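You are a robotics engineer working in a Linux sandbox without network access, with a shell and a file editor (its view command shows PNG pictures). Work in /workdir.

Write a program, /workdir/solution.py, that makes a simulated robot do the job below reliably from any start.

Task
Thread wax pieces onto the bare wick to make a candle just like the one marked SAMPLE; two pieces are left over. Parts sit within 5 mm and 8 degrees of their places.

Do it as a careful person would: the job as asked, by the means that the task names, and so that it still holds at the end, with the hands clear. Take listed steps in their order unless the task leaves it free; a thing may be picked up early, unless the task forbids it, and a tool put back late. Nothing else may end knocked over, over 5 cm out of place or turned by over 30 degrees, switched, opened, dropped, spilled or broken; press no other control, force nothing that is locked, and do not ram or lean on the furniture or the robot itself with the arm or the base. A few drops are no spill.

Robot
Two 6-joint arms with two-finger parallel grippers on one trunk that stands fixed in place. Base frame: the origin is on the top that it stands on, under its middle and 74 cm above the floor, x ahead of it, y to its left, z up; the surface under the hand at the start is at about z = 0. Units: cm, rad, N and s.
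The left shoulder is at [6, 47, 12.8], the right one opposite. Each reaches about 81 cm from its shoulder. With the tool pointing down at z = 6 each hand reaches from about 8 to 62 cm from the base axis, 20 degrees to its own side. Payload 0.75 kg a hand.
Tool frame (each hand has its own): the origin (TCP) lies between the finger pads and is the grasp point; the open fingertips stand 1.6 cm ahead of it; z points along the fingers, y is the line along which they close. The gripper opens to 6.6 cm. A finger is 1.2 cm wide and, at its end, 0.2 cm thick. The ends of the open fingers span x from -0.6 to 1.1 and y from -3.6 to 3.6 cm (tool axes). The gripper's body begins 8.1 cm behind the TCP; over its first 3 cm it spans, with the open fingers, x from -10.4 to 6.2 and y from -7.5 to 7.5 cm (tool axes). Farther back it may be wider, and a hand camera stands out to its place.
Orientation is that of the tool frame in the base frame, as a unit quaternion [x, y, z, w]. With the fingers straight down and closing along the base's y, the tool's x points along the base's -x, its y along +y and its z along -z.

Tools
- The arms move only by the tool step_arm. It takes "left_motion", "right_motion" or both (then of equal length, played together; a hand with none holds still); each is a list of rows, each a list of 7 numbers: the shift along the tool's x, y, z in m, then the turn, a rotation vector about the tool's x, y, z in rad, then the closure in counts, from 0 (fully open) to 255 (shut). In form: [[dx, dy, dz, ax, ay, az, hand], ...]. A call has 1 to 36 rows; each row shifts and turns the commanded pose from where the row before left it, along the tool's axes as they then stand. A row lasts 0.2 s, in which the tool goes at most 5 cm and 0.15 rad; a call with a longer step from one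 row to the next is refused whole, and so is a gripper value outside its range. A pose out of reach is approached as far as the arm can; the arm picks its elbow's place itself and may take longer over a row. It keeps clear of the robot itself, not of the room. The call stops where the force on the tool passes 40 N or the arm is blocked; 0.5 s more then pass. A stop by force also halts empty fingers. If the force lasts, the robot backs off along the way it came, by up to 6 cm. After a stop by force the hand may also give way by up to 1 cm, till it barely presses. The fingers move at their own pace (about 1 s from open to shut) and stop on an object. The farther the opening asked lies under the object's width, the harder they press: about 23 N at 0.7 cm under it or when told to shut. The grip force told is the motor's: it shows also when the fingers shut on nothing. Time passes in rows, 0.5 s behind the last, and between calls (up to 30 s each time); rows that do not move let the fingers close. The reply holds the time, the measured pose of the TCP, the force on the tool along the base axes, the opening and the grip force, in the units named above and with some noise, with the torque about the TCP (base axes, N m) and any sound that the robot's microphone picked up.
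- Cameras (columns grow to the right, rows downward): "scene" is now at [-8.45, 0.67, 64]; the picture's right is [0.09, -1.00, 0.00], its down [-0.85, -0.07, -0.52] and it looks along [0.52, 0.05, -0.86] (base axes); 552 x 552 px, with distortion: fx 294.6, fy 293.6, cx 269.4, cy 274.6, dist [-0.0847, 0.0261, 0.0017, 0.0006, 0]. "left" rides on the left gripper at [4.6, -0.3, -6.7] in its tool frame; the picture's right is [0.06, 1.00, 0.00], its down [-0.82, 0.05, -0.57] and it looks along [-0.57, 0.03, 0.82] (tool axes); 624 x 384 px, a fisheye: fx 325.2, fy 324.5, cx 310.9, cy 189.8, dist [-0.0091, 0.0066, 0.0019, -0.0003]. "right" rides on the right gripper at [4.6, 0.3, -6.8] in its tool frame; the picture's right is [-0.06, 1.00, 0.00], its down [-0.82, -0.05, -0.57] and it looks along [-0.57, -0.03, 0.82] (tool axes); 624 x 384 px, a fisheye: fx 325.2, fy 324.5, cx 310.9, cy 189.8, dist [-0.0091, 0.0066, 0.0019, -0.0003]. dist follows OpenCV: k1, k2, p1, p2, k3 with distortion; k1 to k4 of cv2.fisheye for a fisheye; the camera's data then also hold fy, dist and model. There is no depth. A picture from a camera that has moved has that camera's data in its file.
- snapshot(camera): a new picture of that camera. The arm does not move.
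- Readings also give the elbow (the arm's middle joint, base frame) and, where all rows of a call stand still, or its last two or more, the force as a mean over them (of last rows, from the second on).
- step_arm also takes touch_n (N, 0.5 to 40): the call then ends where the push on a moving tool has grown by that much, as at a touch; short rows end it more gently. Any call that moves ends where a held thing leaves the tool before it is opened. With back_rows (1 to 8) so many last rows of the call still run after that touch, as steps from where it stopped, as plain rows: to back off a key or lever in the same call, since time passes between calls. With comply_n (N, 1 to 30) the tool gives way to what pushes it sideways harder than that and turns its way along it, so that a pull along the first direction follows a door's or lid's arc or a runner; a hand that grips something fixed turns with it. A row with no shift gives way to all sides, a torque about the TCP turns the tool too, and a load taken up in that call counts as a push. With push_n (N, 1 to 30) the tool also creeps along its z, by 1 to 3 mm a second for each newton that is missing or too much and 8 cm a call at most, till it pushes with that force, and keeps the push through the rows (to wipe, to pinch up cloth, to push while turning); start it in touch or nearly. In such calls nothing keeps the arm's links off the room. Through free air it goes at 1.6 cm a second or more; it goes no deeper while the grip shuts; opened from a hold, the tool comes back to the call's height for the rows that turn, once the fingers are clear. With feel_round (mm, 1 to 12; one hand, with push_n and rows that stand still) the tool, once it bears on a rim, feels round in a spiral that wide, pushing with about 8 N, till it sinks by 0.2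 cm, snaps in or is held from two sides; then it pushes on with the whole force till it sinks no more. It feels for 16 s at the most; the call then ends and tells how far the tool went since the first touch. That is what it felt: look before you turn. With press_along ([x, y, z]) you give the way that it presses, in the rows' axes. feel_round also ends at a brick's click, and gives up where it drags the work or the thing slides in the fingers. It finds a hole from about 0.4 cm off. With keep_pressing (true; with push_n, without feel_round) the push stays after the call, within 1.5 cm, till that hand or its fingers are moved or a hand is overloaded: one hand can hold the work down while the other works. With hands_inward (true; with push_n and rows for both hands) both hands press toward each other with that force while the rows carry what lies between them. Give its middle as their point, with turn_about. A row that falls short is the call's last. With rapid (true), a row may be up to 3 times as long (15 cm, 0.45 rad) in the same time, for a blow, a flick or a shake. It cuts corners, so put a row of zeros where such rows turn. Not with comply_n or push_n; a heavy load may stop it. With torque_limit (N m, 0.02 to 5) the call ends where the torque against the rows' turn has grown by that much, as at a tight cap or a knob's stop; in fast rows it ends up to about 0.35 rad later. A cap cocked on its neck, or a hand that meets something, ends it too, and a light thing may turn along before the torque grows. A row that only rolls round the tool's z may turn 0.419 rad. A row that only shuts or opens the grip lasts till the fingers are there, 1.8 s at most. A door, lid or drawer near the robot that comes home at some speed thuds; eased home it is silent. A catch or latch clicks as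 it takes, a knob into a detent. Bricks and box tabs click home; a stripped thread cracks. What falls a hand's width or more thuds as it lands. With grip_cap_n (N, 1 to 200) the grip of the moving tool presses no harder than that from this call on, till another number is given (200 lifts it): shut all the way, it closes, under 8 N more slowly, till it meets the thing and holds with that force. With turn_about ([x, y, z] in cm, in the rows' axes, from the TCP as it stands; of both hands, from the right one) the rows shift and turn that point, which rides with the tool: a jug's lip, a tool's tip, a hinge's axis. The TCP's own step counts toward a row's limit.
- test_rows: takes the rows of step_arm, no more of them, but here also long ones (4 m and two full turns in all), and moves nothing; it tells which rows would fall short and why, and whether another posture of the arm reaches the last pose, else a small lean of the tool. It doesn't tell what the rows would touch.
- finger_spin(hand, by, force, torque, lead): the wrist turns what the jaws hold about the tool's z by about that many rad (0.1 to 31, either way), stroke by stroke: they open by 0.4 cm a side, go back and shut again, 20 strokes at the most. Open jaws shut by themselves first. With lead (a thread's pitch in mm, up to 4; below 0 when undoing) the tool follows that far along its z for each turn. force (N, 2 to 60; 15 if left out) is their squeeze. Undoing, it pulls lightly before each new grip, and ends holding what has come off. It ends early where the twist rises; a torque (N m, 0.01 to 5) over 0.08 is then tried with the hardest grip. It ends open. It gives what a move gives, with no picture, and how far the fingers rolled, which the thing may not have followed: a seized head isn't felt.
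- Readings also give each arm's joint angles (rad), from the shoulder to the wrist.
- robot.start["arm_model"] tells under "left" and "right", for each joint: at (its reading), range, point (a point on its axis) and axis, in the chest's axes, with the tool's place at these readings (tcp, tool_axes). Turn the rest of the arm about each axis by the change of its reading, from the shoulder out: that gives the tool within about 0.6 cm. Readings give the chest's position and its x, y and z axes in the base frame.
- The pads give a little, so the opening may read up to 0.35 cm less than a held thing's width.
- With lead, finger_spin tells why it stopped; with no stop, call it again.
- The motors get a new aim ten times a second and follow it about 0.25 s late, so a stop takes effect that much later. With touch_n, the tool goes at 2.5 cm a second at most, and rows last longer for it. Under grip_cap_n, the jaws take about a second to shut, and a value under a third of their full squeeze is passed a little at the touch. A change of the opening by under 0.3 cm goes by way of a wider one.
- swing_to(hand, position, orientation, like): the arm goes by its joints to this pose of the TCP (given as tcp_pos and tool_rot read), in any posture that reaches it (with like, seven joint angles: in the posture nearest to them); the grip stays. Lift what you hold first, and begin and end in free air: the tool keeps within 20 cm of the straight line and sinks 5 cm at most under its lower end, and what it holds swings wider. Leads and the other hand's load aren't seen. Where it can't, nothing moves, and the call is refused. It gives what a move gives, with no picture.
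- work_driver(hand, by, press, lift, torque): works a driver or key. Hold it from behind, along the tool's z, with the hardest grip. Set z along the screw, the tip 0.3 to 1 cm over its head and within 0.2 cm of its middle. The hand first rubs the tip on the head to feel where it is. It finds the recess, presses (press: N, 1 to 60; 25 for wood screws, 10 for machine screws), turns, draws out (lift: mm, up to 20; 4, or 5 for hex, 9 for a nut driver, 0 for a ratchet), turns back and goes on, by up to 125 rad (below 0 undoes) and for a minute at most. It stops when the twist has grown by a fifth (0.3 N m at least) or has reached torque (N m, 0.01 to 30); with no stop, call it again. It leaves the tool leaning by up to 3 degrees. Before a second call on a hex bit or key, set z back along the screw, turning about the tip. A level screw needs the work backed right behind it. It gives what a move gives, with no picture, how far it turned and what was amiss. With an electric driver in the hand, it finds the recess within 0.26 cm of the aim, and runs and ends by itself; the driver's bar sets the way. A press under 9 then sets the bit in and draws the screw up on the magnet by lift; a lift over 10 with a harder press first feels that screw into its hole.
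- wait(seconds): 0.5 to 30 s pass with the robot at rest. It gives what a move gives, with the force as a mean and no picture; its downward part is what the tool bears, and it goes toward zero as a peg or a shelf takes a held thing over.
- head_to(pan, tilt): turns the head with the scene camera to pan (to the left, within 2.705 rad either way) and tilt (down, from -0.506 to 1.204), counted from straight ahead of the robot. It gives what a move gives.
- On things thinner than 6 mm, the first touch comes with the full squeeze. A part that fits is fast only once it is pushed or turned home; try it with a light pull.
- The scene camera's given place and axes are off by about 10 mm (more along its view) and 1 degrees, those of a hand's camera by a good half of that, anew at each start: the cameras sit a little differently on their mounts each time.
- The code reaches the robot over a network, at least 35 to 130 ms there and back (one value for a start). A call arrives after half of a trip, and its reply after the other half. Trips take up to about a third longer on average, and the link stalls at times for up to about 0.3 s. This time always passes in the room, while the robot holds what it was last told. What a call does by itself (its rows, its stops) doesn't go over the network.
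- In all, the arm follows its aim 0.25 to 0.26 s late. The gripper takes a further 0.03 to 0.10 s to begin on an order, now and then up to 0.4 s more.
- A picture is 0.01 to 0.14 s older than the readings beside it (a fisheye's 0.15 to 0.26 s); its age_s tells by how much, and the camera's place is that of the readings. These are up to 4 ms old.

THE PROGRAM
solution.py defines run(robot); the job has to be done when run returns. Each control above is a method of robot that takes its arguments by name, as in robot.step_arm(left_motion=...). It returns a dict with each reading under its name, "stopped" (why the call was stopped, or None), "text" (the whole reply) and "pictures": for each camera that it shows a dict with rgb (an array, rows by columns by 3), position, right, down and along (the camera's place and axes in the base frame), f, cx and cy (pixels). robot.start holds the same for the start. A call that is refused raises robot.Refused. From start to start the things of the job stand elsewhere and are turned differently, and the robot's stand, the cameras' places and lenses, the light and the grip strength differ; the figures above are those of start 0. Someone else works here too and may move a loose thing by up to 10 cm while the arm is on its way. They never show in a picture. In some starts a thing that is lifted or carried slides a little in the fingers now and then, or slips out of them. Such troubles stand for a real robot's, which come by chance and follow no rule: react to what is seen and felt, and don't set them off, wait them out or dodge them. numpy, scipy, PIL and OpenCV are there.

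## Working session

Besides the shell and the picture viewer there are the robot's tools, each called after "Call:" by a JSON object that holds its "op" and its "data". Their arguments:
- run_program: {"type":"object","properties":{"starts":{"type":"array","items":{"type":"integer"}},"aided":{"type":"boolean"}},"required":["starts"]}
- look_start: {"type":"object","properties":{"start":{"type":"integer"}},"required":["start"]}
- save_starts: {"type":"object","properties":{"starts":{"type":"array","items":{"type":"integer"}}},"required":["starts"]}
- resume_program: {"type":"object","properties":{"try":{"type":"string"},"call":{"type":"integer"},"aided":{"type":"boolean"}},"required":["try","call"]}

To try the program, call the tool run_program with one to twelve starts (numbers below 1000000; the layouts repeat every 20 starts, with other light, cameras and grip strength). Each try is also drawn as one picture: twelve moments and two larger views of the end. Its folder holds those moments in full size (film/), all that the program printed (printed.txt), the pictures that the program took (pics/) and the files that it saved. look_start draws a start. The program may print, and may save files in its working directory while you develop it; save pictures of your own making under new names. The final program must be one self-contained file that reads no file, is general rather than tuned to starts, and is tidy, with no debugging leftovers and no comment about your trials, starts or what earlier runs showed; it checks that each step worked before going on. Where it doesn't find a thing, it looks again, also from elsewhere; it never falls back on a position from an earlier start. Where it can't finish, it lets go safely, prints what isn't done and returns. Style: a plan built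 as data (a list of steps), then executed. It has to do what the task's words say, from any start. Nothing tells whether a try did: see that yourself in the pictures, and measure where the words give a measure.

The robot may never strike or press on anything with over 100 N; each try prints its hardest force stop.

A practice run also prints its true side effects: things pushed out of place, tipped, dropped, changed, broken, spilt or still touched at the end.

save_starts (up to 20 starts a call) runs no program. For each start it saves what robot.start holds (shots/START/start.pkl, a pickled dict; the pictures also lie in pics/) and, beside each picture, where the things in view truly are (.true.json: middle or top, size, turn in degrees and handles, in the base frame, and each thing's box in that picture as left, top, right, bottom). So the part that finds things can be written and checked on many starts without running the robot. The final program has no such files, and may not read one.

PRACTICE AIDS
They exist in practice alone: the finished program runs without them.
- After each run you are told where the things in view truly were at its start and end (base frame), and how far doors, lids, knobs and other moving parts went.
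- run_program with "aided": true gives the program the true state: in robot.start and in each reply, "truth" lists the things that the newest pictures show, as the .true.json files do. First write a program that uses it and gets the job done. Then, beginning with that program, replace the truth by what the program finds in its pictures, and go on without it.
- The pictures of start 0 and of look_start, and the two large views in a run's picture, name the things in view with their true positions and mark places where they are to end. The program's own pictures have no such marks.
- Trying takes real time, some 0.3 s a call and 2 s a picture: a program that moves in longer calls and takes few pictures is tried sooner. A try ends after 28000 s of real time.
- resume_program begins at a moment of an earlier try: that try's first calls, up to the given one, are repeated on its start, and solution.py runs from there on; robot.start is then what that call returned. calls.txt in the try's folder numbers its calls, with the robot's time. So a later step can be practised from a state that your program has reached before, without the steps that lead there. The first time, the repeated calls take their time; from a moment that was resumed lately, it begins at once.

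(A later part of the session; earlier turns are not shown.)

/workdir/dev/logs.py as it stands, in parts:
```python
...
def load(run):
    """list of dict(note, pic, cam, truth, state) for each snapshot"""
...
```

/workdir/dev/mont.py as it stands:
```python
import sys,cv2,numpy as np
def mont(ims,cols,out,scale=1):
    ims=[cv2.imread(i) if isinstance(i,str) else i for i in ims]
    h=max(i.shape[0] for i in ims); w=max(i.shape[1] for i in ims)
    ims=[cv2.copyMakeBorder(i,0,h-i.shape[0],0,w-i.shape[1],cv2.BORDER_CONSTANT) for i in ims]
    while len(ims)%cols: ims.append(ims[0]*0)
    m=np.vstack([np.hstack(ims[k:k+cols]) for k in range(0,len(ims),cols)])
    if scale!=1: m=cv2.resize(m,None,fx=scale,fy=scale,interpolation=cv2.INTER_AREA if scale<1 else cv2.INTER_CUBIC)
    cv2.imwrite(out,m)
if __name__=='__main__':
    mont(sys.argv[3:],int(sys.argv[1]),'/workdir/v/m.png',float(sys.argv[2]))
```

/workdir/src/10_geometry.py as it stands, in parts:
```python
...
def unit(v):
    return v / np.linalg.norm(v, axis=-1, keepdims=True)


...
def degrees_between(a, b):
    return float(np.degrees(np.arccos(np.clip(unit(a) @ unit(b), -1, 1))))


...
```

```bash
cd /workdir; sed -n 361,720p src/50_job.py
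```

```text
    def grasp_cost(self, grasp):
        """How awkward a grasp is; infinite where it cannot be done."""
        hand, spot = grasp.hand, self.spots[grasp.piece]
        poses = [grasp.pose(spot), grasp.pose(spot, 0, HOVER + RUN_UP), grasp.look_pose(spot, 4), grasp.look_pose(spot, 8),
                 grasp.pose(spot, 0, 21 - spot.centre[2])]
        path = []
        for pose in poses:
            path.append(hand.solve(*pose, path[-1] if path else None))
            if path[-1] is None:
                return np.inf
        tall = self.clearance(hand, path)
        if tall < 0.3 or height_of_body(hand, path[0]) < 1:
            return np.inf
        low = min(gaps(hand.spheres(q)[:len(HAND_SPHERES)], self.low_things(grasp.piece)).min() for q in path[:3])
        swing = np.arccos(np.cos(grasp.heading - hand.heading_to(spot.centre)))
        sides = (int(round(np.degrees(grasp.heading) / 10)) + np.array([[8, 9, 10], [26, 27, 28]])) % 36
        rot = poses[0][1]
        if grasp.lean in LEANS:
            view = hand.view_under(grasp.piece.shape, grasp.seat(), spot.axis @ rot)
            hold = 4 * (grasp.lean - LEAN) + max(20 - np.sum(view > FIRST_GAP + 0.6), 0) / 5
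        else:
            hold = 4 + 2 * max(abs(grasp.lean) - LEAN, 0)
        tried = sum((old.piece, old.hand) == (grasp.piece, hand) and np.cos(grasp.heading - old.heading) > 0.9
                    for old in self.tried_grasps)
        return (hold + swing + np.linalg.norm(spot.centre - hand.shoulder) / 25 + 2 * tried
                + max(4 - tall, 0) ** 2 / 3 + 3 * max(1 - low, 0) ** 2 + 1.5 * spot.board[sides].max(axis=1).sum()
                + 60 * max(abs(rot[2, 1]) - 0.06, 0) ** 2 + 10 * max(0.5 - path[0][4], 0))

    def robot_allows(self, grasp):
        """Whether the robot, which keeps clear of itself, would go all the way to a grasp and a little beyond."""
        hand, spot = grasp.hand, self.spots[grasp.piece]
        path = self.route(hand, *grasp.look_pose(spot, 8), 21)
        if path is None:
            return False
        path = path[-1::-3][::-1]
        for pose in (grasp.look_pose(spot, 4), grasp.pose(spot, 0, HOVER), grasp.pose(spot, 0, -0.8)):
            path.append(hand.solve(*pose, path[-1]))
            if path[-1] is None:
                return False
        return hand.would_reach(path)

    def choose_grasp(self, piece, present=None):
        """The easiest grasp; the present one is kept where it is nearly as good."""
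        costs = {grasp: self.grasp_cost(grasp) for hand in self.hands for grasp in grasps_of(piece, self.spots[piece], hand)}
        if present is not None:
            costs[present] = self.grasp_cost(present) - 1
        for grasp in sorted(costs, key=costs.get)[:30]:
            note("  grasp choice", grasp.hand.side, "cost", costs[grasp], "swing", np.degrees(grasp.heading - grasp.hand.heading_to(self.spots[piece].centre)), "lean", np.degrees(grasp.lean))  # DEV
            if costs[grasp] < np.inf and self.robot_allows(grasp):
                return grasp
        raise Trouble(f"no hand gets at the {piece}")

    def sight_piece(self, hand, piece, within):
        """Looks at a loose piece from near and notes where it is and how it lies."""
        picture, spot, shape = hand.look(), self.spots[piece], piece.shape
        like, up = picture.likeness(piece.colour), UP @ picture.rot
        guess = Sighting(picture.to_camera(spot.centre), spot.axis @ picture.rot)
        seen = sight(picture, like, shape, guess, within, 0.3, tipped(guess.axis, 25, 5))
        if seen.score < 0.6 and not spot.seen_near:
            axes = tipped(up, 50, 8) + tipped(up, 90, 10) + (tipped(up, 135, 8) + [-up] if shape is CONE else [])
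            fallen = max((sight(picture, like, shape, Sighting(guess.centre, axis), within, 0.3) for axis in axes),
                         key=lambda fit: fit.score)
            seen = fallen if fallen.score > max(seen.score + 0.1, 0.45) else seen
        centre, axis = picture.to_base(seen.centre), picture.rot @ seen.axis
        note("  piece", seen.support, seen.fill, seen.hole, centre, axis)  # DEV
        nearest = min((other for other in self.spots if other.colour == piece.colour),
                      key=lambda other: np.linalg.norm(self.spots[other].centre - centre))
        least = 0.2 if np.linalg.norm(centre - spot.centre) < 1 else 0.38
        if seen.score < least or not -1.5 < centre[2] < 7 or nearest != piece:
            self.misses.append((piece, self.spots.pop(piece).centre))
            raise Trouble(f"the {piece} is not where it was")
        spot.centre, spot.axis, spot.seen_near = centre, -axis if axis[2] < 0 and shape is not CONE else axis, True

    def miss(self, piece, within):
        """By a new look, how far the hand is ahead of, beside and over its grasp; the piece is to have stayed put."""
        hand, spot = self.grasp.hand, self.spots[piece]
        before = spot.centre
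        self.sight_piece(hand, piece, within)
        if np.linalg.norm(spot.centre - before) > within:
            raise Trouble(f"the {piece} has moved")
        miss = hand.pos - self.grasp.pose(spot)[0]
        note("  miss" if miss[2] < 1.5 else "  over", miss @ forward_of(self.grasp.heading), miss @ hand.rot[:, 1], miss[2])  # DEV
        return np.abs([miss @ forward_of(self.grasp.heading), miss @ hand.rot[:, 1], miss[2]])

    def approach(self, piece):
        """Takes a hand to where it has a near look at a piece, and settles on a grasp by that look."""
        spot = self.spots[piece]
        self.grasp = grasp = self.choose_grasp(piece)
        self.travel(grasp.hand, *grasp.look_pose(spot, 8))
        try:
            self.sight_piece(grasp.hand, piece, 5)
            self.grasp = self.choose_grasp(piece, grasp)
        finally:
            self.tried_grasps.append(self.grasp)
        if self.grasp != grasp:
            if self.grasp.hand is not grasp.hand:
                self.rest()
            self.travel(self.grasp.hand, *self.grasp.look_pose(spot, 8))
            self.miss(piece, 3.5)

    def reach_round(self, piece):
        """Brings the open fingers to both sides of a piece."""
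        grasp, hand, spot = self.grasp, self.grasp.hand, self.spots[piece]
        hand.go_straight(*grasp.look_pose(spot, 4))
        self.miss(piece, 2.5)
        hand.lag = None
        for allowed in np.outer([1.0, 1.1, 1.2, 1.3, 1.4, 1.6], MISS_ALLOWED):
            hand.come_down_to(*grasp.pose(spot, 0, HOVER), 0.2)
            if np.all(self.miss(piece, 1.5)[:2] < allowed[:2]):
                hand.slide((grasp.pose(spot)[0] - hand.pos)[2] * UP, 0.7)
                if np.all(self.miss(piece, 1.5) < allowed):
                    return
                hand.slide(HOVER * UP)
        raise Trouble(f"the fingers do not get round the {piece}")

    def sight_held(self, piece):
        """Looks at the piece in the fingers and notes how it sits there."""
        hand = self.grasp.hand
        picture = hand.look()
        guess = hand.from_tool(*self.held)
        seen = sight(picture, picture.likeness(piece.colour), piece.shape, guess, 1.5, 0.3, tipped(guess.axis, 25, 4))
        note("  held", seen.support, seen.fill, seen.hole, *hand.to_tool(seen), hand.width)  # DEV
        if seen.score < 0.2 or not hand.holds(piece.shape):
            raise Trouble(f"the {piece} is not between the fingers")
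        self.held = hand.to_tool(seen)
        return picture, seen

    def take(self, piece):
        hand, self.origin = self.grasp.hand, self.spots.pop(piece)
        self.held = (self.origin.centre - hand.pos) @ hand.rot * [1, 0, 1], self.origin.axis @ hand.rot
        self.carries = 0
        hand.set_width(0)
        hand.slide(4 * UP, 1.0)
        self.sight_held(piece)

    def free_places(self, piece):
        """Places on the bare table with room all round, best first."""
        self.survey()
        picture, things = self.scene_picture(), self.low_things(piece) + FOOT
        places = np.mgrid[12:49:3, -36:37:3, 0:1].reshape(3, -1).T + piece.shape.height / 2 * UP
        room = gaps(np.column_stack([places - 5 * UP, np.zeros(len(places))]), [(*thing[:3], 30) for thing in things])
        bare = np.array([board_round(picture, place).max() < 0.3 for place in places])
        costs = np.abs(places[:, 1]) / 10 + np.linalg.norm(places - self.origin.centre, axis=1) / 20 - np.minimum(room, 8)
        return [places[k] for k in np.argsort(costs) if bare[k] and room[k] > 4.5][:15]

    def laying_poses(self, place):
        """The poses that set the held piece down at a place, the most level first."""
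        hand, shape, (centre, axis) = self.grasp.hand, self.grasp.piece.shape, self.held
        axis = -axis if axis[2] > 0 and shape is not CONE else axis
        for part in np.linspace(1, 0, 11):
            for heading in [hand.heading_to(place) + swing for swing in np.radians([0, 40, -40])] + [self.grasp.heading]:
                rot = tool_down(heading, LEAN)
                rot = turn(part * rotvec_of(turn_between(rot @ axis, UP))) @ rot
                slope = np.arccos(np.clip((rot @ axis)[2], -1, 1))
                rise = max(r * np.sin(slope) - z * np.cos(slope) for r, z in shape.rings) - shape.height / 2
                pos = place + (rise + 0.3) * UP - rot @ centre
                q = hand.solve(pos, rot)
                if (q is not None and height_of_body(hand, q) > 1.5 and self.clearance(hand, [q]) > 1
                        and gaps(hand.spheres(q)[:len(HAND_SPHERES)], self.low_things(self.grasp.piece)).min() > 0
                        and self.route(hand, pos, rot, 21) is not None):
                    yield slope, pos, rot

    def put_down(self):
        """Lays the held piece down as level as the arm can hold it: where there is room, or else where it came from."""
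        hand, piece = self.grasp.hand, self.grasp.piece
        places = self.free_places(piece) if hand.holds(piece.shape) else []
        fallback = (np.pi, *self.grasp.pose(self.origin, 0, 0.3))
        poses = [next(self.laying_poses(place), fallback) for place in places + [self.origin.centre]]
        slope, pos, rot = min(poses, key=lambda pose: round(pose[0] / 0.3))
        note("  put down", len(places), "slope", np.degrees(slope), pos)  # DEV
        self.travel(hand, pos + 3 * UP, rot)
        self.over_wick = False
        hand.slide((pos - hand.pos)[2] * UP, 0.7)
        self.open_hand()
        self.tried_grasps = [grasp for grasp in self.tried_grasps if grasp.lean in LEANS]

    def open_hand(self):
        self.grasp.hand.set_width(OPEN_WIDTH)
        self.held = None

    def sits_well(self, piece):
        """Whether the hand can still thread the piece as it sits in the fingers."""
        try:
            self.sight_held(piece)
            self.choose_heading(piece)
        except Trouble:
            return False
        return True

    def get_clear(self, piece):
        """Parks both arms; a piece that sits badly in the fingers is laid down, and empty fingers are opened."""
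        if self.held is not None:
            self.grasp.hand.stand()
            if not self.grasp.hand.holds(piece.shape, 2.0):
                self.open_hand()
        self.rest()
        if self.held is not None and (not self.sits_well(piece) or self.carries >= 2):
            self.put_down()
            self.rest()

    # ---- threading

    def level_pose(self, piece, mouth, heading):
        """The pose that holds the piece level with the lower mouth of its hole at that point."""
        centre, axis = self.held
        rot = tool_down(heading, LEAN)
        rot = turn_between(rot @ axis, self.grasp.hand.up) @ rot
        return mouth - rot @ (centre - axis * piece.shape.height / 2), rot

    def depth(self, piece):
        """How far down the wick the hand can take the piece: to the stack, or till the wick's tip nears the hand."""
        centre, axis = self.held
        lengths = np.arange(0, WICK_TOP - height_of(self.layers) - 0.25, 0.05)
        tips = centre + (lengths[:, None] - piece.shape.height / 2) * axis
        body = HAND_SPHERES[len(FINGER_SPHERES):]
        near = (np.linalg.norm(tips[:, None] - body[:, :3], axis=2) - body[:, 3]).min(axis=1) < 0.2
        return lengths[np.argmax(near) if near.any() else -1]

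    def choose_heading(self, piece):
        """The heading in which the arm most easily follows the piece down the wick."""
        hand, tip, depth = self.grasp.hand, self.expected_tip(), self.depth(piece)
        bare, view = WICK_TOP - height_of(self.layers), hand.view_under(piece.shape, *self.held) - LAST_GAP
        headings = []
        for swing in np.radians([0, 20, -20, 40, -40]):
            heading = hand.heading_to(self.dish) + swing
            top = hand.solve(*self.level_pose(piece, tip + WATCH_GAP * UP, heading))
            path = None if top is None else hand.straight(top, *self.level_pose(piece, tip - (depth + 1) * UP, heading), 1.5)
            if path is not None:
                headings.append((abs(swing) + 4 * max(0.5 - min(q[4] for q in path), 0), heading))
        note("  heading", len(headings), "depth", depth, "fall", bare - depth, "view", view[[0, -1]] if len(view) else None)  # DEV
        if not headings or bare - depth > LONGEST_SLIDE or np.sum((view > 0.5) & (view < bare - 0.3)) < 5:
            raise Trouble(f"the {piece} sits askew in the fingers")
        return min(headings)[1]

    def expected_tip(self):
        return self.dish + WICK_TOP * UP + self.grasp.hand.tip_error

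    def carry(self, piece):
        """Holds the piece level over the wick."""
        self.heading, self.tip = self.choose_heading(piece), self.expected_tip()
        if self.carries:
            self.grasp.hand.tip_doubt = 2.4
        self.over_wick, self.carries = True, self.carries + 1
        self.travel(self.grasp.hand, *self.level_pose(piece, self.tip + WATCH_GAP * UP, self.heading))

    def measure(self, piece):
        """The held piece's offset from the wick, each camera telling the part across its own view."""
        hand, watcher, shape = self.grasp.hand, self.other(self.grasp.hand), piece.shape
        low = height_of(self.layers) + 0.3
        own, held = self.sight_held(piece)
        mouth = own.to_base(held.centre - held.axis * shape.height / 2)
        sideways = hand.rot[:, 1]
        foot = self.tip + sideways * (sideways @ (self.expected_tip() - self.tip)) - WICK_TOP * hand.up
        own_normal, own_plain = find_wick(own, own.to_camera(foot), hand.up @ own.rot, low, WICK_TOP - 0.5,
                                          hand.tip_doubt, silhouette(own, shape, held))
        own_normal = own.rot @ own_normal if own_plain > 0.35 else unit(np.cross(hand.up, self.tip - own.pos))
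        tip = self.tip - own_normal * (own_normal @ (self.tip - own.pos))

        side = watcher.look()
        side_tip, side_up = side.to_camera(self.watched_tip), watcher.up @ side.rot
        guess = Sighting(side_tip + (own.to_base(held.centre) - tip) @ side.rot,
                         unit(side_up + (own.rot @ held.axis - hand.up) @ side.rot))
        across = unit(np.cross(guess.axis, guess.centre))
        bare = replace(shape, half=across * np.sign(side.rot @ across @ forward_of(self.heading)))
        seen = sight(side, side.likeness(piece.colour), bare, guess, 2.5, 0.01, depth_doubt=1.0)
        side_normal, side_plain = find_wick(side, side_tip - WICK_TOP * side_up, side_up, low, WICK_TOP - 0.2, 0.6,
                                            silhouette(side, shape, seen), 0.005)
        if side_plain < 0.25:
            side_normal = unit(np.cross(side_up, side_tip))
        side_mouth = seen.centre - seen.axis * shape.height / 2

        aside = np.linalg.solve([side.rot @ side_normal, own_normal, UP], [side_normal @ side_mouth, own_normal @ (mouth - own.pos), 0])
        rough, ray = side.rot @ (side_mouth - side_tip), side.rot @ side_mouth
        gap = rough[2] + ray[2] * (aside - rough)[:2] @ ray[:2] / (ray[:2] @ ray[:2])
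        note("  measure", seen.support, seen.fill, seen.hole, "wick", side_plain, own_plain, "rough", rough, "aside", aside[:2], "gap", gap, "tilt", np.degrees(own_normal @ own.rot @ held.axis), "creep", hand.creep, "tip", mouth - aside - gap * UP)  # DEV
        if seen.score < 0.25:
            raise Trouble(f"the watching camera does not find the {piece}")
        self.tip = mouth - aside - gap * UP
        return Offset(aside, float(gap), own_plain > 0.35 and side_plain > 0.25)

    def align(self, piece):
        """Brings the hole from well over the wick to just over its tip."""
        hand = self.grasp.hand
        self.watch_wick(self.other(hand))
        hand.lag, found, gap = None, False, FIRST_GAP
        for attempt in range(10):
            hand.come_down_to(*self.level_pose(piece, self.tip + gap * UP, self.heading), 0.1, 1 if gap > LAST_GAP else 3)
            before, offset = self.tip, self.measure(piece)
            found = found or offset.sure
            if attempt == 3 and not found:
                raise Trouble("the wick does not show under the piece")
            level = degrees_between(hand.rot @ self.held[1], hand.up) < 4
            if found and level and np.linalg.norm(offset.aside) < 0.13 + 0.01 * attempt and offset.gap < 1.0:
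                return offset
            steady = offset.sure and np.linalg.norm(self.tip - before) < 1
            gap = LAST_GAP if steady else max(gap - 0.7, LAST_GAP)
        raise Trouble(f"the {piece} does not come to rest over the wick")

    def try_on(self, piece):
        """Lowers the piece a little at a time; gives its offset once the wick is in the hole, else None."""
        hand = self.grasp.hand
        offset = self.align(piece)
        axis = self.held[1]
        for aim, least in ((-0.35, 0.5), (-1.2, -0.45), (-1.3, -0.8)):
            hand.slide((aim - offset.gap) * UP, 0.4)
            offset = self.measure(piece)
            note("  try on", aim, "gap", offset.gap, "turned", degrees_between(axis, self.held[1]))  # DEV
            if offset.gap > least or np.linalg.norm(offset.aside) > 0.5 or degrees_between(axis, self.held[1]) > 7:
                return None
            if offset.gap < -0.8:
                return offset
        return None

    def lower(self, piece, gap):
        """Takes a threaded piece down the wick; a touch ends that early."""
        hand = self.grasp.hand
        height = hand.pos[2]
        try:
            hand.slide(-max(self.depth(piece) + gap, 0) * UP, 1.0, touch_n=12)
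        except Trouble as trouble:
            note("  lowering ended", trouble)  # DEV
            if hand.pos[2] > height:
                raise

    def thread(self, piece):
        """Sets the piece on the wick and lowers it to the stack."""
        hand = self.grasp.hand
        for _ in range(3):
            offset = self.try_on(piece)
            if offset is not None:
                return self.lower(piece, offset.gap)
            hand.slide((WATCH_GAP + 1) * UP)
            self.sight_held(piece)
            self.choose_heading(piece)
        raise Trouble(f"the wick does not enter the {piece}")

    def let_go(self, piece):
        """Opens the fingers, lifts them off the wick and checks that the piece lies on the stack."""
        hand, watcher = self.grasp.hand, self.other(self.grasp.hand)
        self.open_hand()
        hand.slide((self.tip[2] + 4.5 - hand.pos[2]) * UP, 2.5)
        if not self.check_stack(piece, watcher.look(), self.watched_tip - WICK_TOP * watcher.up, watcher.up):
            raise Trouble(f"the {piece} does not show on top of the stack")
        hand.tip_error, hand.tip_doubt = self.tip - self.dish - WICK_TOP * UP, 1.1

    def check_candle(self):
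        self.rest()
        layers = self.read_candle(self.dish)
        if layers != self.wanted:
            raise Trouble("the candle reads " + ", ".join(map(str, layers)))
```

```bash
cd /workdir; cat dev/rec.py dev/ed.py dev/summ.py dev/show.py dev/fake.py; ls; ls runs 2>/dev/null | tail -30
```

```text
import pickle as _pickle, time as _time
np.set_printoptions(suppress=True, linewidth=250, precision=2)
_LOG = []
_TXT = []


def note(*parts):
    text = " ".join("%.2f" % p if isinstance(p, (float, np.floating)) else str(p) for p in parts)
    with open('notes.txt', 'a') as f:
        f.write("%4d %s\n" % (sum(e[0] != 'note' for e in _LOG) - 1, text))
    _LOG.append(('note', {'text': text}, None))


def _lean(reply):
    reply = dict(reply)
    reply['pictures'] = {c: {k: v for k, v in p.items() if k != 'rgb'} for c, p in reply.get('pictures', {}).items()}
    return reply


class Recorder:
    def __init__(self, robot):
        self._r = robot; self.start = robot.start; self.Refused = robot.Refused; _LOG.clear(); _TXT.clear(); _LOG.append(('start', {}, _lean(robot.start)))
        open('notes.txt', 'w').close()
    def __getattr__(self, name):
        f = getattr(self._r, name)
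        def call(**kw):
            r = f(**kw)
            _LOG.append((name, kw, _lean(r)))
            return r
        return call


_run = run


def run(robot):
    try:
        _run(Recorder(robot))
    except Exception:
        import traceback
        note(traceback.format_exc()); print(traceback.format_exc()[-600:])
    finally:
        import resource
        note("peak MB", resource.getrusage(resource.RUSAGE_SELF).ru_maxrss // 1024, "cpu", _time.process_time())
        open('log.00', 'wb').write(_pickle.dumps(_LOG))
def sub(f,a,b):
    f='/workdir/src/'+f;s=open(f).read();assert s.count(a)==1,(f,a,s.count(a));open(f,'w').write(s.replace(a,b))
def between(f,a,b,new):
    f='/workdir/src/'+f;s=open(f).read();assert s.count(a)==1,(f,a,s.count(a));i=s.index(a);j=s.index(b,i+1) if b else len(s);open(f,'w').write(s[:i]+new+s[j:])
import sys,glob,re
for d in sorted(glob.glob('/workdir/runs/%s_start*'%sys.argv[1]),key=lambda d:int(d.split('start')[1])):
    try: T=open(d+'/notes.txt').read().split('\n')
    except Exception: print(d,'no notes');continue
    piece='';per={};order=[]
    for l in T:
        if '== ' in l:
            piece=' '.join(l.split()[3:]);per.setdefault(piece,dict(g=0,m=0,t=0,c=0))
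        for k,w in (('g',' miss '),('m',' measure '),('t','try on -0.35'),('c','grasp choice')):
            if w in l: per[piece][k]+=1
    print(d.split('/')[-1],' '.join('%s:%d/%d/%d'%(p[:3],v['g'],v['m'],v['t']) for p,v in per.items() if p!='None'))
    for l in T:
        if 'TROUBLE' in l or 'Error' in l or 'lowering ended' in l: print('    ',l[:150])
from logs import *
run=sys.argv[1];L={s['call']:s for s in load(run)};ims=[]
for c in sys.argv[4:]:
    im=bgr(L[int(c)]);cv2.putText(im,c+' '+L[int(c)]['cam'],(3,im.shape[0]-6),0,.6,(255,255,255),2);ims.append(im)
mont(ims,int(sys.argv[2]),'/workdir/v/m.png',float(sys.argv[3]))
from logs import *; from lib import *
class Fake:
    Refused=KeyError
    def __init__(s,k): s.start=pickle.load(open(f'/workdir/shots/{k}/start.pkl','rb'))
    def test_rows(s,**k): return {'text':''}
name=lambda p:f"{p.colour} wax {p.shape.name.split()[-1]}"
def shop_of(k):
    w=Workshop(Fake(k));T={}
    for j in (k%20,k%20+20,k%20+40): T.update(truth_of(j))
    w.dish=np.r_[T['wick dish']['centre'][:2],DISH_LEVEL];w.sample=np.r_[T['sample candle']['centre'][:2],DISH_LEVEL]
    for h in w.hands:
        h.aim_pos,h.aim_rot=w.rest_pose(h);h.aim_q=h.solve(h.aim_pos,h.aim_rot);h.q=h.aim_q
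    w.spots={p:Spot(np.array(T[name(p)]['centre']),UP,np.zeros(36)) for p in PIECES if name(p) in T}
    return w,T
dev
pics
runs
shots
solution.py
src
src_old1
src_old2
src_old3
start0
v
018_start13
018_start2
018_start4
018_start5
018_start6
018_start7
019_start102
019_start103
019_start104
019_start105
019_start107
019_start108
019_start109
019_start110
019_start111
019_start113
019_start115
019_start119
020_start100
020_start101
020_start105
020_start106
020_start112
020_start114
020_start116
020_start117
020_start118
020_start120
020_start121
020_start122
```

```bash
cd /workdir; python3 dev/summ.py 020; sed -n 1,75p runs/020_start120/notes.txt | cut -c1-220
```

```text
020_start100 blu:1/4/1 whi:1/4/1 pin:1/5/1 yel:2/5/1 gre:1/8/1 pur:2/4/1 ora:1/4/1 red:1/4/1
020_start101 blu:1/5/1 whi:1/6/1 pin:1/11/2 yel:2/6/1 gre:1/4/1 pur:1/4/1 ora:1/4/1 red:1/4/1
      191 TROUBLE carry the right arm fell short (stopped in row 7 (right hand): the held thing left the tool; the commanded pose is now the measured one)
020_start105 blu:1/4/1 whi:1/4/1 pin:1/4/1 yel:1/4/1 gre:1/4/1 pur:1/4/1 ora:1/4/1 red:1/4/1
020_start106 blu:1/4/1 whi:1/4/1 pin:1/4/1 yel:1/4/1 gre:1/4/1 pur:1/4/1 ora:1/4/1 red:1/5/1
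020_start112 blu:1/5/1 whi:1/9/1 pin:1/5/1 yel:1/5/1 gre:2/4/1 pur:1/5/1 ora:1/4/1 red:1/4/1
020_start114 blu:1/4/1 whi:1/4/1 pin:1/4/1 yel:1/4/1 gre:1/4/1 pur:1/4/1 ora:1/4/1 red:1/4/1
020_start116 blu:1/4/1 whi:1/4/1 pin:1/5/1 yel:1/9/1 gre:1/4/1 pur:1/7/1 ora:1/5/1 red:1/5/1
      106 TROUBLE reach_round the pink disc is not where it was
020_start117 blu:1/6/1 whi:1/4/1 pin:1/4/1 yel:1/7/1 gre:1/4/1 pur:2/4/1 ora:1/4/1 red:1/4/1
020_start118 blu:2/5/1 whi:1/5/1 pin:1/5/1 yel:1/4/1 gre:1/8/1 pur:1/4/1 ora:1/6/1 red:1/4/1
020_start120 blu:1/4/1 whi:1/5/1 pin:1/4/1 yel:2/4/1 gre:1/4/1 pur:1/5/1 ora:1/4/1 red:2/4/1
       34 TROUBLE reach_round the left arm fell short (stopped in row 4 (left hand): the force on the tool passed its limit at 43 N (the readings are from 
020_start121 blu:1/5/1 whi:1/5/1 pin:1/4/1 yel:1/5/1 gre:1/4/1 pur:1/4/1 ora:1/6/1 red:1/5/1
020_start122 blu:1/19/1 whi:1/4/1 pin:1/4/1 yel:1/4/1 gre:1/4/1 pur:1/5/1 ora:1/4/1 red:1/4/1
       88 TROUBLE thread the blue disc does not come to rest over the wick
   0 == survey None
   0   travel left [32. 42. 28.] gap 10.54 1
   1   before pin left [ 0.11 -0.   -0.18]
   2   pinned left [-0.09  0.11 -0.36] [ -7.   3.   7.   3.   4. -10.]
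   2   travel right [ 32. -42.  28.] gap 18.19 1
   3   before pin right [ 0.    0.06 -0.15]
   4   pinned right [-0.09 -0.14 -0.38] [-5.  2.  7. -0.  4. -4.]
   5 dishes [48.23 -8.28  1.25] [30.57  5.2   1.25]
   5 survey ['blue disc [11.  2.]', 'green disc [13. 28.]', 'green bead [ 21. -22.]', 'orange small disc [33. -9.]', 'pink disc [45. 34.]', 'purple bead [ 27. -34.]', 'red cone [25. 41.]', 'white disc [32. 19.]', 'white 
   5 == find_wick_dish None
   5   travel left [22.97 18.13 29.  ] gap 17.39 1
   7   plate 0.85 0.99
   7   dish 0.00 0.00 [27.68  5.65  0.52] [0.06 0.01 1.  ] wick 0.72
   7   travel left [25.33 19.25 29.  ] gap 17.33 1
   9   plate 1.00 1.00
   9   dish 0.00 0.00 [27.81  5.21  0.9 ] [0.06 0.02 1.  ] wick 0.76
   9   travel left [20.84 16.61 29.  ] gap 17.12 1
  11   plate 0.86 0.98
  11   dish 0.00 0.00 [27.67  6.03  0.43] [ 0.09 -0.02  1.  ] wick 0.80
  11   travel left [27.85 19.95 29.  ] gap 16.78 1
  13   plate 0.98 1.00
  13   dish 0.00 0.00 [27.78  4.94  1.13] [0.05 0.05 1.  ] wick 0.80
  13   travel left [19.01 14.75 29.  ] gap 16.36 1
  15   plate 0.83 0.99
  15   dish 0.00 0.00 [27.75  6.25  0.21] [0.06 0.01 1.  ] wick 0.78
  15   travel right [24.18 -8.37 29.  ] gap 10.38 1
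  17   plate 0.84 0.99
  17   dish 0.00 0.00 [30.42  6.25  1.92] [-0.05 -0.03  1.  ] wick 0.74
  17   travel right [21.92 -7.05 29.  ] gap 9.18 1
  19   plate 0.84 0.99
  19   dish 0.00 0.00 [30.33  6.6   2.08] [-0.05 -0.05  1.  ] wick 0.77
  19   travel right [26.63 -9.27 29.  ] gap 9.18 1
  21   plate 0.79 0.99
  21   dish 0.00 0.00 [30.55  5.96  1.62] [-0.05 -0.05  1.  ] wick 0.75
  21 == read_sample None
  21   travel left [32. 42. 28.] gap 11.45 1
  22   travel right [ 32. -42.  28.] gap 16.12 1
  23   travel right [ 35.62 -18.28  15.5 ] gap 12.35 1
  25   read right ['blue disc', 'white bead', 'pink disc', 'yellow bead', 'green disc', 'purple bead', 'orange small disc', 'red cone'] 0.86
  25   travel right [ 39.98 -21.44  15.5 ] gap 12.35 1
  27   read right ['blue disc', 'white bead', 'pink disc', 'yellow bead', 'green disc', 'purple bead', 'orange small disc', 'red cone'] 0.82
  27 == get_clear blue disc
  27   travel right [ 32. -42.  28.] gap 12.35 1
  28 == find blue disc
  29 dishes [46.75 -7.53  1.25] [29.09  5.99  1.25]
  29 survey ['blue disc [10.  3.]', 'green disc [11. 29.]', 'green bead [ 20. -22.]', 'orange small disc [31. -8.]', 'pink disc [43. 35.]', 'purple bead [ 25. -33.]', 'red cone [23. 42.]', 'white disc [31. 20.]', 'white 
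  29 == approach blue disc
  29   grasp choice left cost 2.85 swing -45.00 lean 28.00
  30   travel left [14.19  8.31 10.49] gap 5.07 1
  32   piece 0.96 0.93 1.00 [10.22  2.62  1.24] [ 0.06 -0.01  1.  ]
  32   grasp choice left cost 1.98 swing -45.22 lean 28.00
  33 == reach_round blue disc
  34 TROUBLE reach_round the left arm fell short (stopped in row 4 (left hand): the force on the tool passed its limit at 43 N (the readings are from after the stop); the commanded pose is now the measured one)
  34 == get_clear blue disc
  34   travel left [32. 42. 28.] gap 5.94 1
  35   before pin left [-0.2   0.46 -0.03]
  36   pinned left [-0.05  0.13 -0.18] [-5.  2.  2.  2.  6. -5.]
  36 == find blue disc
  37 dishes [46.75 -7.45  1.25] [20.71  9.33  1.25]
  37 survey ['blue disc [10.  3.]', 'green disc [11. 29.]', 'green bead [ 20. -22.]', 'orange small disc [31. -8.]', 'pink disc [43. 35.]', 'purple bead [ 25. -33.]', 'red cone [23. 42.]', 'white disc [31. 20.]', 'white 
  37 == approach blue disc
  37   grasp choice right cost 4.88 swing 60.00 lean 28.00
  38   travel right [15.39 -0.46 10.49] gap 5.05 1
  40   piece 0.95 0.96 1.00 [10.43  2.97 -0.16] [-0.06  0.    1.  ]
  40   grasp choice right cost 3.81 swing 60.54 lean 28.00
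  41 == reach_round blue disc
  43   piece 0.98 0.96 1.00 [10.12  3.    0.19] [-0.05 -0.01  1.  ]
  43   over -2.78 -0.07 3.34
  44   come down 0 [-0.03 -0.04  0.08] lag [-6. -5. -2.  7. -3. -6.] [-1  1  1  1 -1 -1]
  45   piece 0.98 0.97 1.00 [10.08  2.96  0.39] [-0.06 -0.01  1.  ]
  45   over -0.06 -0.07 2.64
  47   piece 0.97 0.96 0.77 [9.9  2.92 0.39] [-0.05 -0.    1.  ]
  47   miss -0.21 -0.14 -0.03
  47 == take blue disc
  50   held 0.93 0.97 1.00 [0.31 0.   1.16] [-0.48 -0.02 -0.88] 5.25
```

```bash
cd /workdir; grep -n "TROUBLE" runs/020_start122/notes.txt; n=$(grep -n "TROUBLE" runs/020_start122/notes.txt | head -1 | cut -d: -f1); sed -n "$((n-70)),$((n+45))p" runs/020_start122/notes.txt | cut -c1-240
```

```text
111:  88 TROUBLE thread the blue disc does not come to rest over the wick
  25 == approach blue disc
  25   grasp choice right cost 3.76 swing -120.00 lean 28.00
  26   travel right [ 18.03 -29.98  10.49] gap 9.33 1
  28   piece 1.00 0.98 1.00 [ 19.96 -36.69   0.75] [ 0.04 -0.3   0.95]
  28   grasp choice right cost 2.98 swing -117.55 lean 28.00
  29   grasp choice right cost 3.86 swing -120.00 lean 28.00
  30   grasp choice right cost 3.90 swing -119.05 lean 28.00
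  31   grasp choice right cost 4.75 swing -119.05 lean 37.00
  32   travel right [ 19.38 -32.28  10.08] gap 7.41 1
  34   piece 0.99 0.98 1.00 [ 20.05 -36.52   0.9 ] [ 0.04 -0.3   0.95]
  34   over -4.32 -0.42 7.73
  34 == reach_round blue disc
  36   piece 0.99 0.98 1.00 [ 20.18 -36.58   1.08] [ 0.03 -0.3   0.95]
  36   over -1.88 -0.27 3.58
  37   come down 0 [0.1  0.17 0.05] lag [-6. -4. -1. -4.  2.  4.] [-1  1  1 -1 -1  1]
  38   come down 1 [-0.06  0.06 -0.01] lag [-8. -2. -2. -5.  4.  2.] [-1  1  1 -1 -1  1]
  39   piece 0.80 0.98 1.00 [ 20.22 -36.58   1.18] [ 0.03 -0.3   0.95]
  39   over -0.04 -0.10 2.73
  41   piece 0.91 0.97 0.85 [ 20.31 -36.66   1.25] [ 0.03 -0.31  0.95]
  41   miss -0.13 -0.12 -0.12
  41 == take blue disc
  44   held 0.86 0.97 1.00 [0.25 0.01 1.11] [-0.61 -0.   -0.79] 5.23
  44 == carry blue disc
  44   heading 4 depth 13.25 fall 3.15 view [1.7 3.9]
  44   travel right [16.78 -3.27 25.18] gap 4.38 1
  45 == thread blue disc
  45   travel left [16.04 12.08 29.  ] gap 5.64 1
  47   plate 0.91 0.98
  47   dish 0.00 0.00 [16.13 -3.04  1.23] [0.06 0.02 1.  ] wick 0.90
  48   come down 0 [-0.11  0.1  -0.04] lag [-6. -9.  1. -7. -2.  3.] [-1  1  1 -1 -1  1]
  49   held 0.98 0.98 1.00 [ 0.23 -0.    1.14] [-0.6  0.  -0.8] 5.23
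  50   measure 0.98 0.96 1.00 wick 0.75 0.63 rough [-0.42 -0.19  2.25] aside [-0.61  0.46] gap 2.64 tilt -0.71 creep [ 0.01 -0.06 -0.  ] tip [17.57 -3.36 17.38]
  51   come down 0 [ 0.05 -0.09 -0.08] lag [ -3.  -7.  -2. -11.   0.  10.] [-1  1  1 -1 -1  1]
  52   come down 1 [-0.01  0.11  0.03] lag [ -5. -11.   3. -10.  -4.   7.] [-1  1  1 -1 -1  1]
  53   come down 2 [-0.03 -0.05  0.06] lag [-6. -8. -0. -8. -1.  8.] [-1  1  1 -1 -1  1]
  54   held 0.96 0.98 1.00 [ 0.23 -0.    1.14] [-0.6  0.  -0.8] 5.23
  55   measure 1.00 0.96 1.00 wick 0.68 0.55 rough [-0.01 -0.49  0.28] aside [-0.02 -0.57] gap 0.23 tilt -1.46 creep [-0.04 -0.06 -0.04] tip [17.52 -2.85 17.77]
  56   come down 0 [ 0.06  0.08 -0.05] lag [ -6. -10.   0.  -3.  -1.   2.] [-1  1  1 -1 -1  1]
  57   come down 1 [ 0.04 -0.05 -0.02] lag [-5. -9. -1. -4. -1.  2.] [-1  1  1 -1 -1  1]
  58   held 0.95 0.98 1.00 [ 0.23 -0.01  1.14] [-0.6  0.  -0.8] 5.23
  59   measure 0.98 0.96 1.00 wick 0.72 0.56 rough [0.05 0.   0.59] aside [-0.04  0.55] gap 0.97 tilt -0.07 creep [-0.03 -0.08 -0.04] tip [17.61 -3.46 17.38]
  60   come down 0 [-0.08  0.02 -0.13] lag [ -7. -11.  -1.  -4.  -1.  -0.] [-1  1  1 -1 -1  1]
  61   come down 1 [ 0.01 -0.01 -0.04] lag [ -6. -11.  -2.  -3.  -0.  -3.] [-1  1  1 -1 -1  1]
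  62   held 0.96 0.98 1.00 [0.23 0.   1.14] [-0.6  0.  -0.8] 5.23
  63   measure 1.00 0.96 1.00 wick 0.71 0.58 rough [ 0.05 -0.56  0.18] aside [ 0.03 -0.46] gap 0.26 tilt -0.31 creep [-0.08 -0.06 -0.05] tip [17.55 -2.98 17.68]
  64   come down 0 [-0.14 -0.02  0.04] lag [ -9. -10.  -3.  -3.  -1.   3.] [-1  1  1 -1 -1  1]
  65   come down 1 [0.09 0.02 0.16] lag [ -7. -10.   1.  -6.  -4.   6.] [-1  1  1 -1 -1  1]
  66   come down 2 [-0.02  0.09  0.07] lag [ -8. -12.   6.  -6.  -7.   3.] [-1  1  1 -1 -1  1]
  67   held 0.95 0.98 1.00 [ 0.23 -0.01  1.14] [-0.6  0.  -0.8] 5.23
  68   measure 1.00 0.96 1.00 wick 0.74 0.60 rough [ 0.07 -0.16  0.49] aside [-0.06  0.63] gap 1.04 tilt 0.94 creep [-0.09 -0.04 -0.07] tip [17.57 -3.5  17.27]
  69   come down 0 [0.03 0.04 0.01] lag [ -7. -12.   6.  -7.  -5.   6.] [-1  1  1 -1 -1  1]
  70   held 0.96 0.98 1.00 [ 0.23 -0.    1.14] [-0.6  0.  -0.8] 5.23
  71   measure 1.00 0.96 1.00 wick 0.71 0.55 rough [ 0.15 -0.78  0.04] aside [ 0.11 -0.5 ] gap 0.23 tilt -0.78 creep [-0.04 -0.09 -0.07] tip [17.53 -3.01 17.66]
  72   come down 0 [-0.08 -0.22 -0.19] lag [-9. -7. -6. -3. -2.  1.] [-1  1  1 -1 -1  1]
  73   come down 1 [0.12 0.11 0.03] lag [-5. -9. -2. -9. -0.  7.] [-1  1  1 -1 -1  1]
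  74   come down 2 [0.08 0.03 0.21] lag [-5. -8.  1. -7. -3.  5.] [-1  1  1 -1 -1  1]
  75   held 0.96 0.98 1.00 [ 0.24 -0.    1.14] [-0.6  0.  -0.8] 5.23
  76   measure 1.00 0.96 1.00 wick 0.75 0.59 rough [ 0.1  -0.12  0.68] aside [-0.01  0.43] gap 1.06 tilt -1.30 creep [-0.08 -0.03 -0.03] tip [17.58 -3.34 17.45]
  77   come down 0 [-0.04 -0.01  0.06] lag [-6. -8.  1. -5. -4.  5.] [-1  1  1 -1 -1  1]
  78   held 0.95 0.98 1.00 [0.23 0.   1.14] [-0.6  0.  -0.8] 5.23
  79   measure 1.00 0.96 1.00 wick 0.74 0.60 rough [ 0.12 -0.67  0.24] aside [ 0.07 -0.45] gap 0.39 tilt -0.33 creep [-0.05 -0.06 -0.07] tip [17.51 -2.93 17.68]
  80   come down 0 [ 0.11  0.09 -0.12] lag [ -3. -10.   2.  -8.  -1.   6.] [-1  1  1 -1 -1  1]
  81   come down 1 [-0.02  0.07 -0.1 ] lag [ -5. -14.   4.  -5.  -3.   2.] [-1  1  1 -1 -1  1]
  82   come down 2 [-0.07 -0.07 -0.14] lag [ -7. -14.   1.  -3.  -4.  -0.] [-1  1  1 -1 -1  1]
  83   held 0.96 0.98 1.00 [ 0.24 -0.01  1.14] [-0.6  0.  -0.8] 5.23
  84   measure 1.00 0.96 1.00 wick 0.75 0.55 rough [-0.06 -0.25  0.4 ] aside [-0.17  0.49] gap 0.92 tilt 0.09 creep [-0.09 -0.01  0.05] tip [17.58 -3.44 17.35]
  85   come down 0 [-0.08  0.09  0.02] lag [ -7. -15.   3.  -5.  -4.   1.] [-1  1  1 -1 -1  1]
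  86   come down 1 [-0.01 -0.01  0.04] lag [ -8. -14.   3.  -3.  -4.   1.] [-1  1  1 -1 -1  1]
  87   held 0.97 0.98 1.00 [ 0.23 -0.    1.14] [-0.6  0.  -0.8] 5.23
  88   measure 1.00 0.96 1.00 wick 0.71 0.59 rough [ 0.15 -0.84 -0.02] aside [ 0.11 -0.58] gap 0.16 tilt -1.85 creep [-0.03 -0.05 -0.03] tip [17.52 -2.89 17.74]
  88 TROUBLE thread the blue disc does not come to rest over the wick
  88 == get_clear blue disc
  89   travel left [32. 42. 28.] gap 8.53 1
  90   travel right [ 32. -42.  28.] gap 3.78 1
  92   held 0.91 0.97 0.63 [ 0.23 -0.    1.19] [-0.6 -0.  -0.8] 5.23
  92   heading 5 depth 13.30 fall 3.10 view [1.8 4. ]
  92 == find blue disc
  93 dishes [ 43.53 -21.17   1.25] [16.53 -2.91  1.25]
  93 survey ['blue disc [63. -3.]', 'green disc [-2. 28.]', 'green bead [ 12. -33.]', 'orange small disc [ 12. -23.]', 'pink disc [44. 26.]', 'purple bead [ 41. -35.]', 'red cone [17. 19.]', 'white disc [27. 10.]', 'white bead [18. 11.]', '
  93 == carry blue disc
  93   heading 5 depth 13.30 fall 3.10 view [1.8 4. ]
  93   travel right [16.73 -3.3  25.25] gap 6.06 1
  94 == thread blue disc
  94   travel left [16.04 12.08 29.  ] gap 5.61 1
  96   plate 0.93 0.98
  96   dish 0.00 0.00 [16.13 -3.03  1.16] [0.06 0.03 1.  ] wick 0.86
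  97   come down 0 [-0.05  0.05 -0.13] lag [-5. -8. -2. -7. -0.  6.] [-1  1  1 -1 -1  1]
  98   held 0.95 0.98 1.00 [ 0.24 -0.    1.15] [-0.6 -0.  -0.8] 5.23
  99   measure 1.00 0.96 1.00 wick 0.74 0.70 rough [-0.28 -0.44  2.19] aside [-0.49  0.54] gap 2.78 tilt -0.20 creep [-0.01 -0.04 -0.07] tip [17.57 -3.48 17.2 ]
 100   come down 0 [-0.08  0.14 -0.05] lag [ -7. -12.   1.  -6.  -2.   7.] [-1  1  1 -1 -1  1]
 101   come down 1 [ 0.12  0.01 -0.06] lag [ -4. -12.  -0.  -6.   2.   3.] [-1  1  1 -1 -1  1]
 102   come down 2 [-0.1   0.1   0.16] lag [ -6. -13.   4.  -8.  -1.   4.] [-1  1  1 -1 -1  1]
 103   held 0.99 0.98 1.00 [ 0.24 -0.    1.15] [-0.6  0.  -0.8] 5.23
 104   measure 1.00 0.96 1.00 wick 0.74 0.65 rough [-0.   -0.88  0.08] aside [-0.05 -0.46] gap 0.37 tilt -0.00 creep [-0.02 -0.07 -0.08] tip [17.51 -2.96 17.58]
 105   come down 0 [-0.05 -0.13 -0.01] lag [ -7. -11.   3.  -8.  -5.   5.] [-1  1  1 -1 -1  1]
 106   come down 1 [-0.04  0.05  0.07] lag [ -8. -11.   5.  -9.  -6.   4.] [-1  1  1 -1 -1  1]
 107   held 0.98 0.98 1.00 [ 0.24 -0.01  1.15] [-0.6  0.  -0.8] 5.23
 108   measure 1.00 0.96 1.00 wick 0.74 0.63 rough [-0.02 -0.33  0.41] aside [-0.13  0.54] gap 1.01 tilt -0.21 creep [-0.02 -0.09 -0.09] tip [17.59 -3.46 17.23]
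 109   come down 0 [ 0.05 -0.06 -0.1 ] lag [ -5.  -9.  -0. -10.   1.   9.] [-1  1  1 -1 -1  1]
 110   come down 1 [-0.09  0.15 -0.01] lag [ -8. -13.   4.  -8.  -3.   6.] [-1  1  1 -1 -1  1]
 111   come down 2 [0.05 0.01 0.1 ] lag [ -7. -13.   7. -11.  -4.   5.] [-1  1  1 -1 -1  1]
 112   held 0.97 0.98 1.00 [0.24 0.   1.14] [-0.6  0.  -0.8] 5.23
 113   measure 1.00 0.96 1.00 wick 0.73 0.68 rough [ 0.08 -0.64  0.23] aside [ 0.05 -0.39] gap 0.41 tilt -0.27 creep [-0.07 -0.05 -0.06] tip [17.54 -3.   17.55]
 114   come down 0 [ 0.08  0.09 -0.06] lag [ -6. -15.   7.  -8.  -2.   4.] [-1  1  1 -1 -1  1]
 115   come down 1 [-0.08 -0.2   0.01] lag [ -6. -12.   5. -11.  -5.   5.] [-1  1  1 -1 -1  1]
 116   come down 2 [ 0.05  0.02 -0.02] lag [ -7. -13.   5.  -7.  -6.  -1.] [-1  1  1 -1 -1  1]
 117   held 0.95 0.97 1.00 [ 0.24 -0.    1.15] [-0.6  0.  -0.8] 5.23
 118   measure 1.00 0.96 1.00 wick 0.75 0.65 rough [ 0.1  -0.35  0.33] aside [0.03 0.33] gap 0.81 tilt -2.23 creep [-0.05 -0.04 -0.03] tip [17.58 -3.31 17.35]
 119   come down 0 [ 0.03  0.09 -0.04] lag [ -5. -14.   4.  -9.  -0.   6.] [-1  1  1 -1 -1  1]
 120   come down 1 [ 0.01 -0.03 -0.02] lag [ -7. -15.   6.  -6.  -6.   2.] [-1  1  1 -1 -1  1]
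 121   held 0.97 0.98 1.00 [0.24 0.   1.14] [-0.6  0.  -0.8] 5.23
 122   measure 1.00 0.96 1.00 wick 0.75 0.64 rough [ 0.12 -0.7   0.14] aside [ 0.09 -0.37] gap 0.38 tilt -0.01 creep [-0.04 -0.05 -0.02] tip [17.52 -2.98 17.56]
 123   come down 0 [ 0.04  0.03 -0.04] lag [ -6. -15.   4.  -4.  -1.   1.] [-1  1  1 -1 -1  1]
 124   held 0.97 0.97 1.00 [ 0.24 -0.    1.14] [-0.6  0.  -0.8] 5.23
 125   measure 1.00 0.97 1.00 wick 0.74 0.64 rough [ 0.06 -0.31  0.35] aside [0.01 0.19] gap 0.70 tilt -3.52 creep [-0.02 -0.09 -0.01] tip [17.57 -3.17 17.43]
 127   held 0.98 0.98 1.00 [ 0.24 -0.    1.14] [-0.6  0.  -0.8] 5.23
```

```bash
cd /workdir/dev; cat logs.py; cat > t48.py <<'E'
from logs import *; from lib import *
import glob
for d in sorted(glob.glob('/workdir/runs/0[12][90]_start*')):
    try: L=pickle.load(open(d+'/log.00','rb'))
    except Exception: continue
    last={};out=[];cur=None
    for name_,kw,r in L:
        if name_=='note':
            t=kw['text']
            if t.startswith('== thread'): cur=t
            if t.startswith('  measure') and cur:
                tip=np.array(t.split('tip [')[1].strip(' ]').split(),float)
                a=[unit((tip-np.array(last[c]['position']))*[1,1,0]) for c in ('left','right')]
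                out.append(int(degrees_between(*a)));cur=None
        elif name_=='snapshot':
            for c,p in r['pictures'].items(): last[c]=p
    print(d.split('/')[-1],out)
E
python3 t48.py
```

```text
import pickle,numpy as np,cv2,glob,sys,json
from mont import mont
class Lazy(dict):
    def __missing__(self,k):
        if k!='rgb': raise KeyError(k)
        return np.ascontiguousarray(cv2.imread(self['file'])[:,:,::-1])
def raw(run):
    log=pickle.loads(b''.join(open(f,'rb').read() for f in sorted(glob.glob(f'/workdir/runs/{run}/log.*'))))
    files={c:sorted(glob.glob(f'/workdir/runs/{run}/pics/*_{c}.png'),key=lambda f:int(f.split('/')[-1].split('_')[0])) for c in ('scene','left','right')}
    for name,kw,r in log:
        for c,p in list(((r or {}).get('pictures') or {}).items()):
            if files[c]:
                f=files[c].pop(0)
                if 'rgb' not in p: r['pictures'][c]=Lazy(p,file=f)
                else: p['file']=f
    return log
def pic_file(f):
    d=Lazy(json.load(open(f[:-4]+'.json')),file=f);return d
def load(run):
    """list of dict(note, pic, cam, truth, state) for each snapshot"""
    log=raw(run)
    out=[];note={};state=log[0][2];n=0
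    for name,kw,r in log[1:]:
        if name=='note':
            note=kw
            if out and out[-1]['call']==n and 'text' in kw: out[-1]['after'].append(kw['text'].strip())
            continue
        n+=1
        if name=='snapshot':
            out.append(dict(note=note,call=n,after=[],cam=kw['camera'],pic=r['pictures'][kw['camera']],truth={o['name']:o for o in r.get('truth',[])},state=state,start=log[0][2],run=run))
        elif r is not None and 'left_tcp_pos' in r: state=r
    return out
def calls(run): return [e for e in raw(run) if e[0]!='note']
def bgr(s): return np.ascontiguousarray(s['pic']['rgb'][:,:,::-1])
def truth_of(start,cam='scene'):
    T={}
    for f in glob.glob(f'/workdir/shots/{start}/pics/*.true.json'):
        d=json.load(open(f))
        for o in (d if isinstance(d,list) else d.get('things',d.get('truth',[]))): T[o['name']]=o
    return T
019_start102 [116, 129, 133, 130, 133, 131, 131, 132]
019_start103 [129, 124, 120, 131, 120, 131, 120, 129]
019_start104 [130, 131, 131, 131, 131, 125, 127, 129]
019_start105 []
019_start107 [129, 128, 126, 127, 126, 129, 129, 128]
019_start108 [121, 123, 121, 133, 123, 123, 124, 121]
019_start109 [121, 126, 128, 116, 127, 118, 120, 125]
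019_start110 [130, 122, 126, 131, 125, 123, 128, 126]
019_start111 [136, 131, 132, 134, 129, 129, 130, 130]
019_start113 [122, 119, 132, 120, 133, 119, 120, 133]
019_start115 [125, 123, 128, 130, 127, 128, 121, 125]
019_start119 [122, 117, 124, 128, 126, 128, 126, 125]
020_start100 [128, 125, 127, 125, 129, 122, 122, 128]
020_start101 [125, 128, 127, 122, 127, 125, 126, 128]
020_start105 [123, 123, 122, 123, 121, 121, 122, 121]
020_start106 [125, 129, 127, 133, 129, 132, 132, 133]
020_start112 [118, 125, 129, 123, 129, 120, 121, 131]
020_start114 [119, 121, 124, 121, 127, 121, 127, 125]
020_start116 [129, 128, 124, 125, 125, 125, 126, 128]
020_start117 [116, 129, 124, 126, 124, 126, 126, 123]
020_start118 [124, 121, 131, 123, 131, 121, 129, 128]
020_start120 [133, 132, 132, 128, 131, 128, 129, 131]
020_start121 [125, 126, 126, 122, 125, 125, 125, 128]
020_start122 [116, 115, 128, 132, 135, 131, 129, 131, 134]
```

```bash
cd /workdir/dev; python3 show.py 020_start122 2 1.0 54 58 62 67 55 59; python3 - <<'E'
from logs import *; from lib import *
L={s['call']:s for s in load('020_start122')}
for c in (54,58,62,67,70,75,78,83,87):
    s=L[c];print(c,np.array(s['pic']['position']),np.array(s['pic']['along']).round(3),np.array(s['pic']['right']).round(3),s['state']['right_joint angles'],s['pic'].get('age_s'))
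E
```

```text
54 [10.74 -8.32 22.36] [ 0.78  0.55 -0.3 ] [-0.56  0.83  0.06] [1.525, 0.021, 0.0, 1.785, -0.593, 0.958, 1.145] 0.232
58 [10.81 -7.76 22.78] [ 0.78  0.54 -0.31] [-0.55  0.83  0.06] [1.522, 0.038, 0.0, 1.749, -0.578, 0.977, 1.133] 0.24
62 [10.82 -8.3  22.35] [ 0.78  0.55 -0.31] [-0.55  0.83  0.07] [1.52, 0.023, 0.0, 1.782, -0.585, 0.96, 1.143] 0.233
67 [10.75 -7.7  22.75] [ 0.78  0.54 -0.31] [-0.55  0.83  0.07] [1.522, 0.038, 0.0, 1.749, -0.578, 0.977, 1.136] 0.246
70 [10.9  -8.38 22.32] [ 0.78  0.55 -0.31] [-0.56  0.83  0.07] [1.518, 0.021, 0.0, 1.785, -0.583, 0.956, 1.138] 0.243
75 [10.8  -7.75 22.91] [ 0.78  0.54 -0.31] [-0.55  0.83  0.07] [1.522, 0.035, 0.0, 1.749, -0.581, 0.979, 1.136] 0.25
78 [10.82 -8.25 22.46] [ 0.78  0.55 -0.3 ] [-0.56  0.83  0.06] [1.522, 0.023, 0.0, 1.778, -0.588, 0.963, 1.14] 0.227
83 [10.66 -7.81 22.68] [ 0.78  0.55 -0.31] [-0.56  0.83  0.06] [1.525, 0.037, 0.0, 1.756, -0.581, 0.976, 1.136] 0.227
87 [10.88 -8.35 22.31] [ 0.78  0.55 -0.31] [-0.56  0.83  0.07] [1.52, 0.021, 0.0, 1.787, -0.588, 0.956, 1.143] 0.234
```

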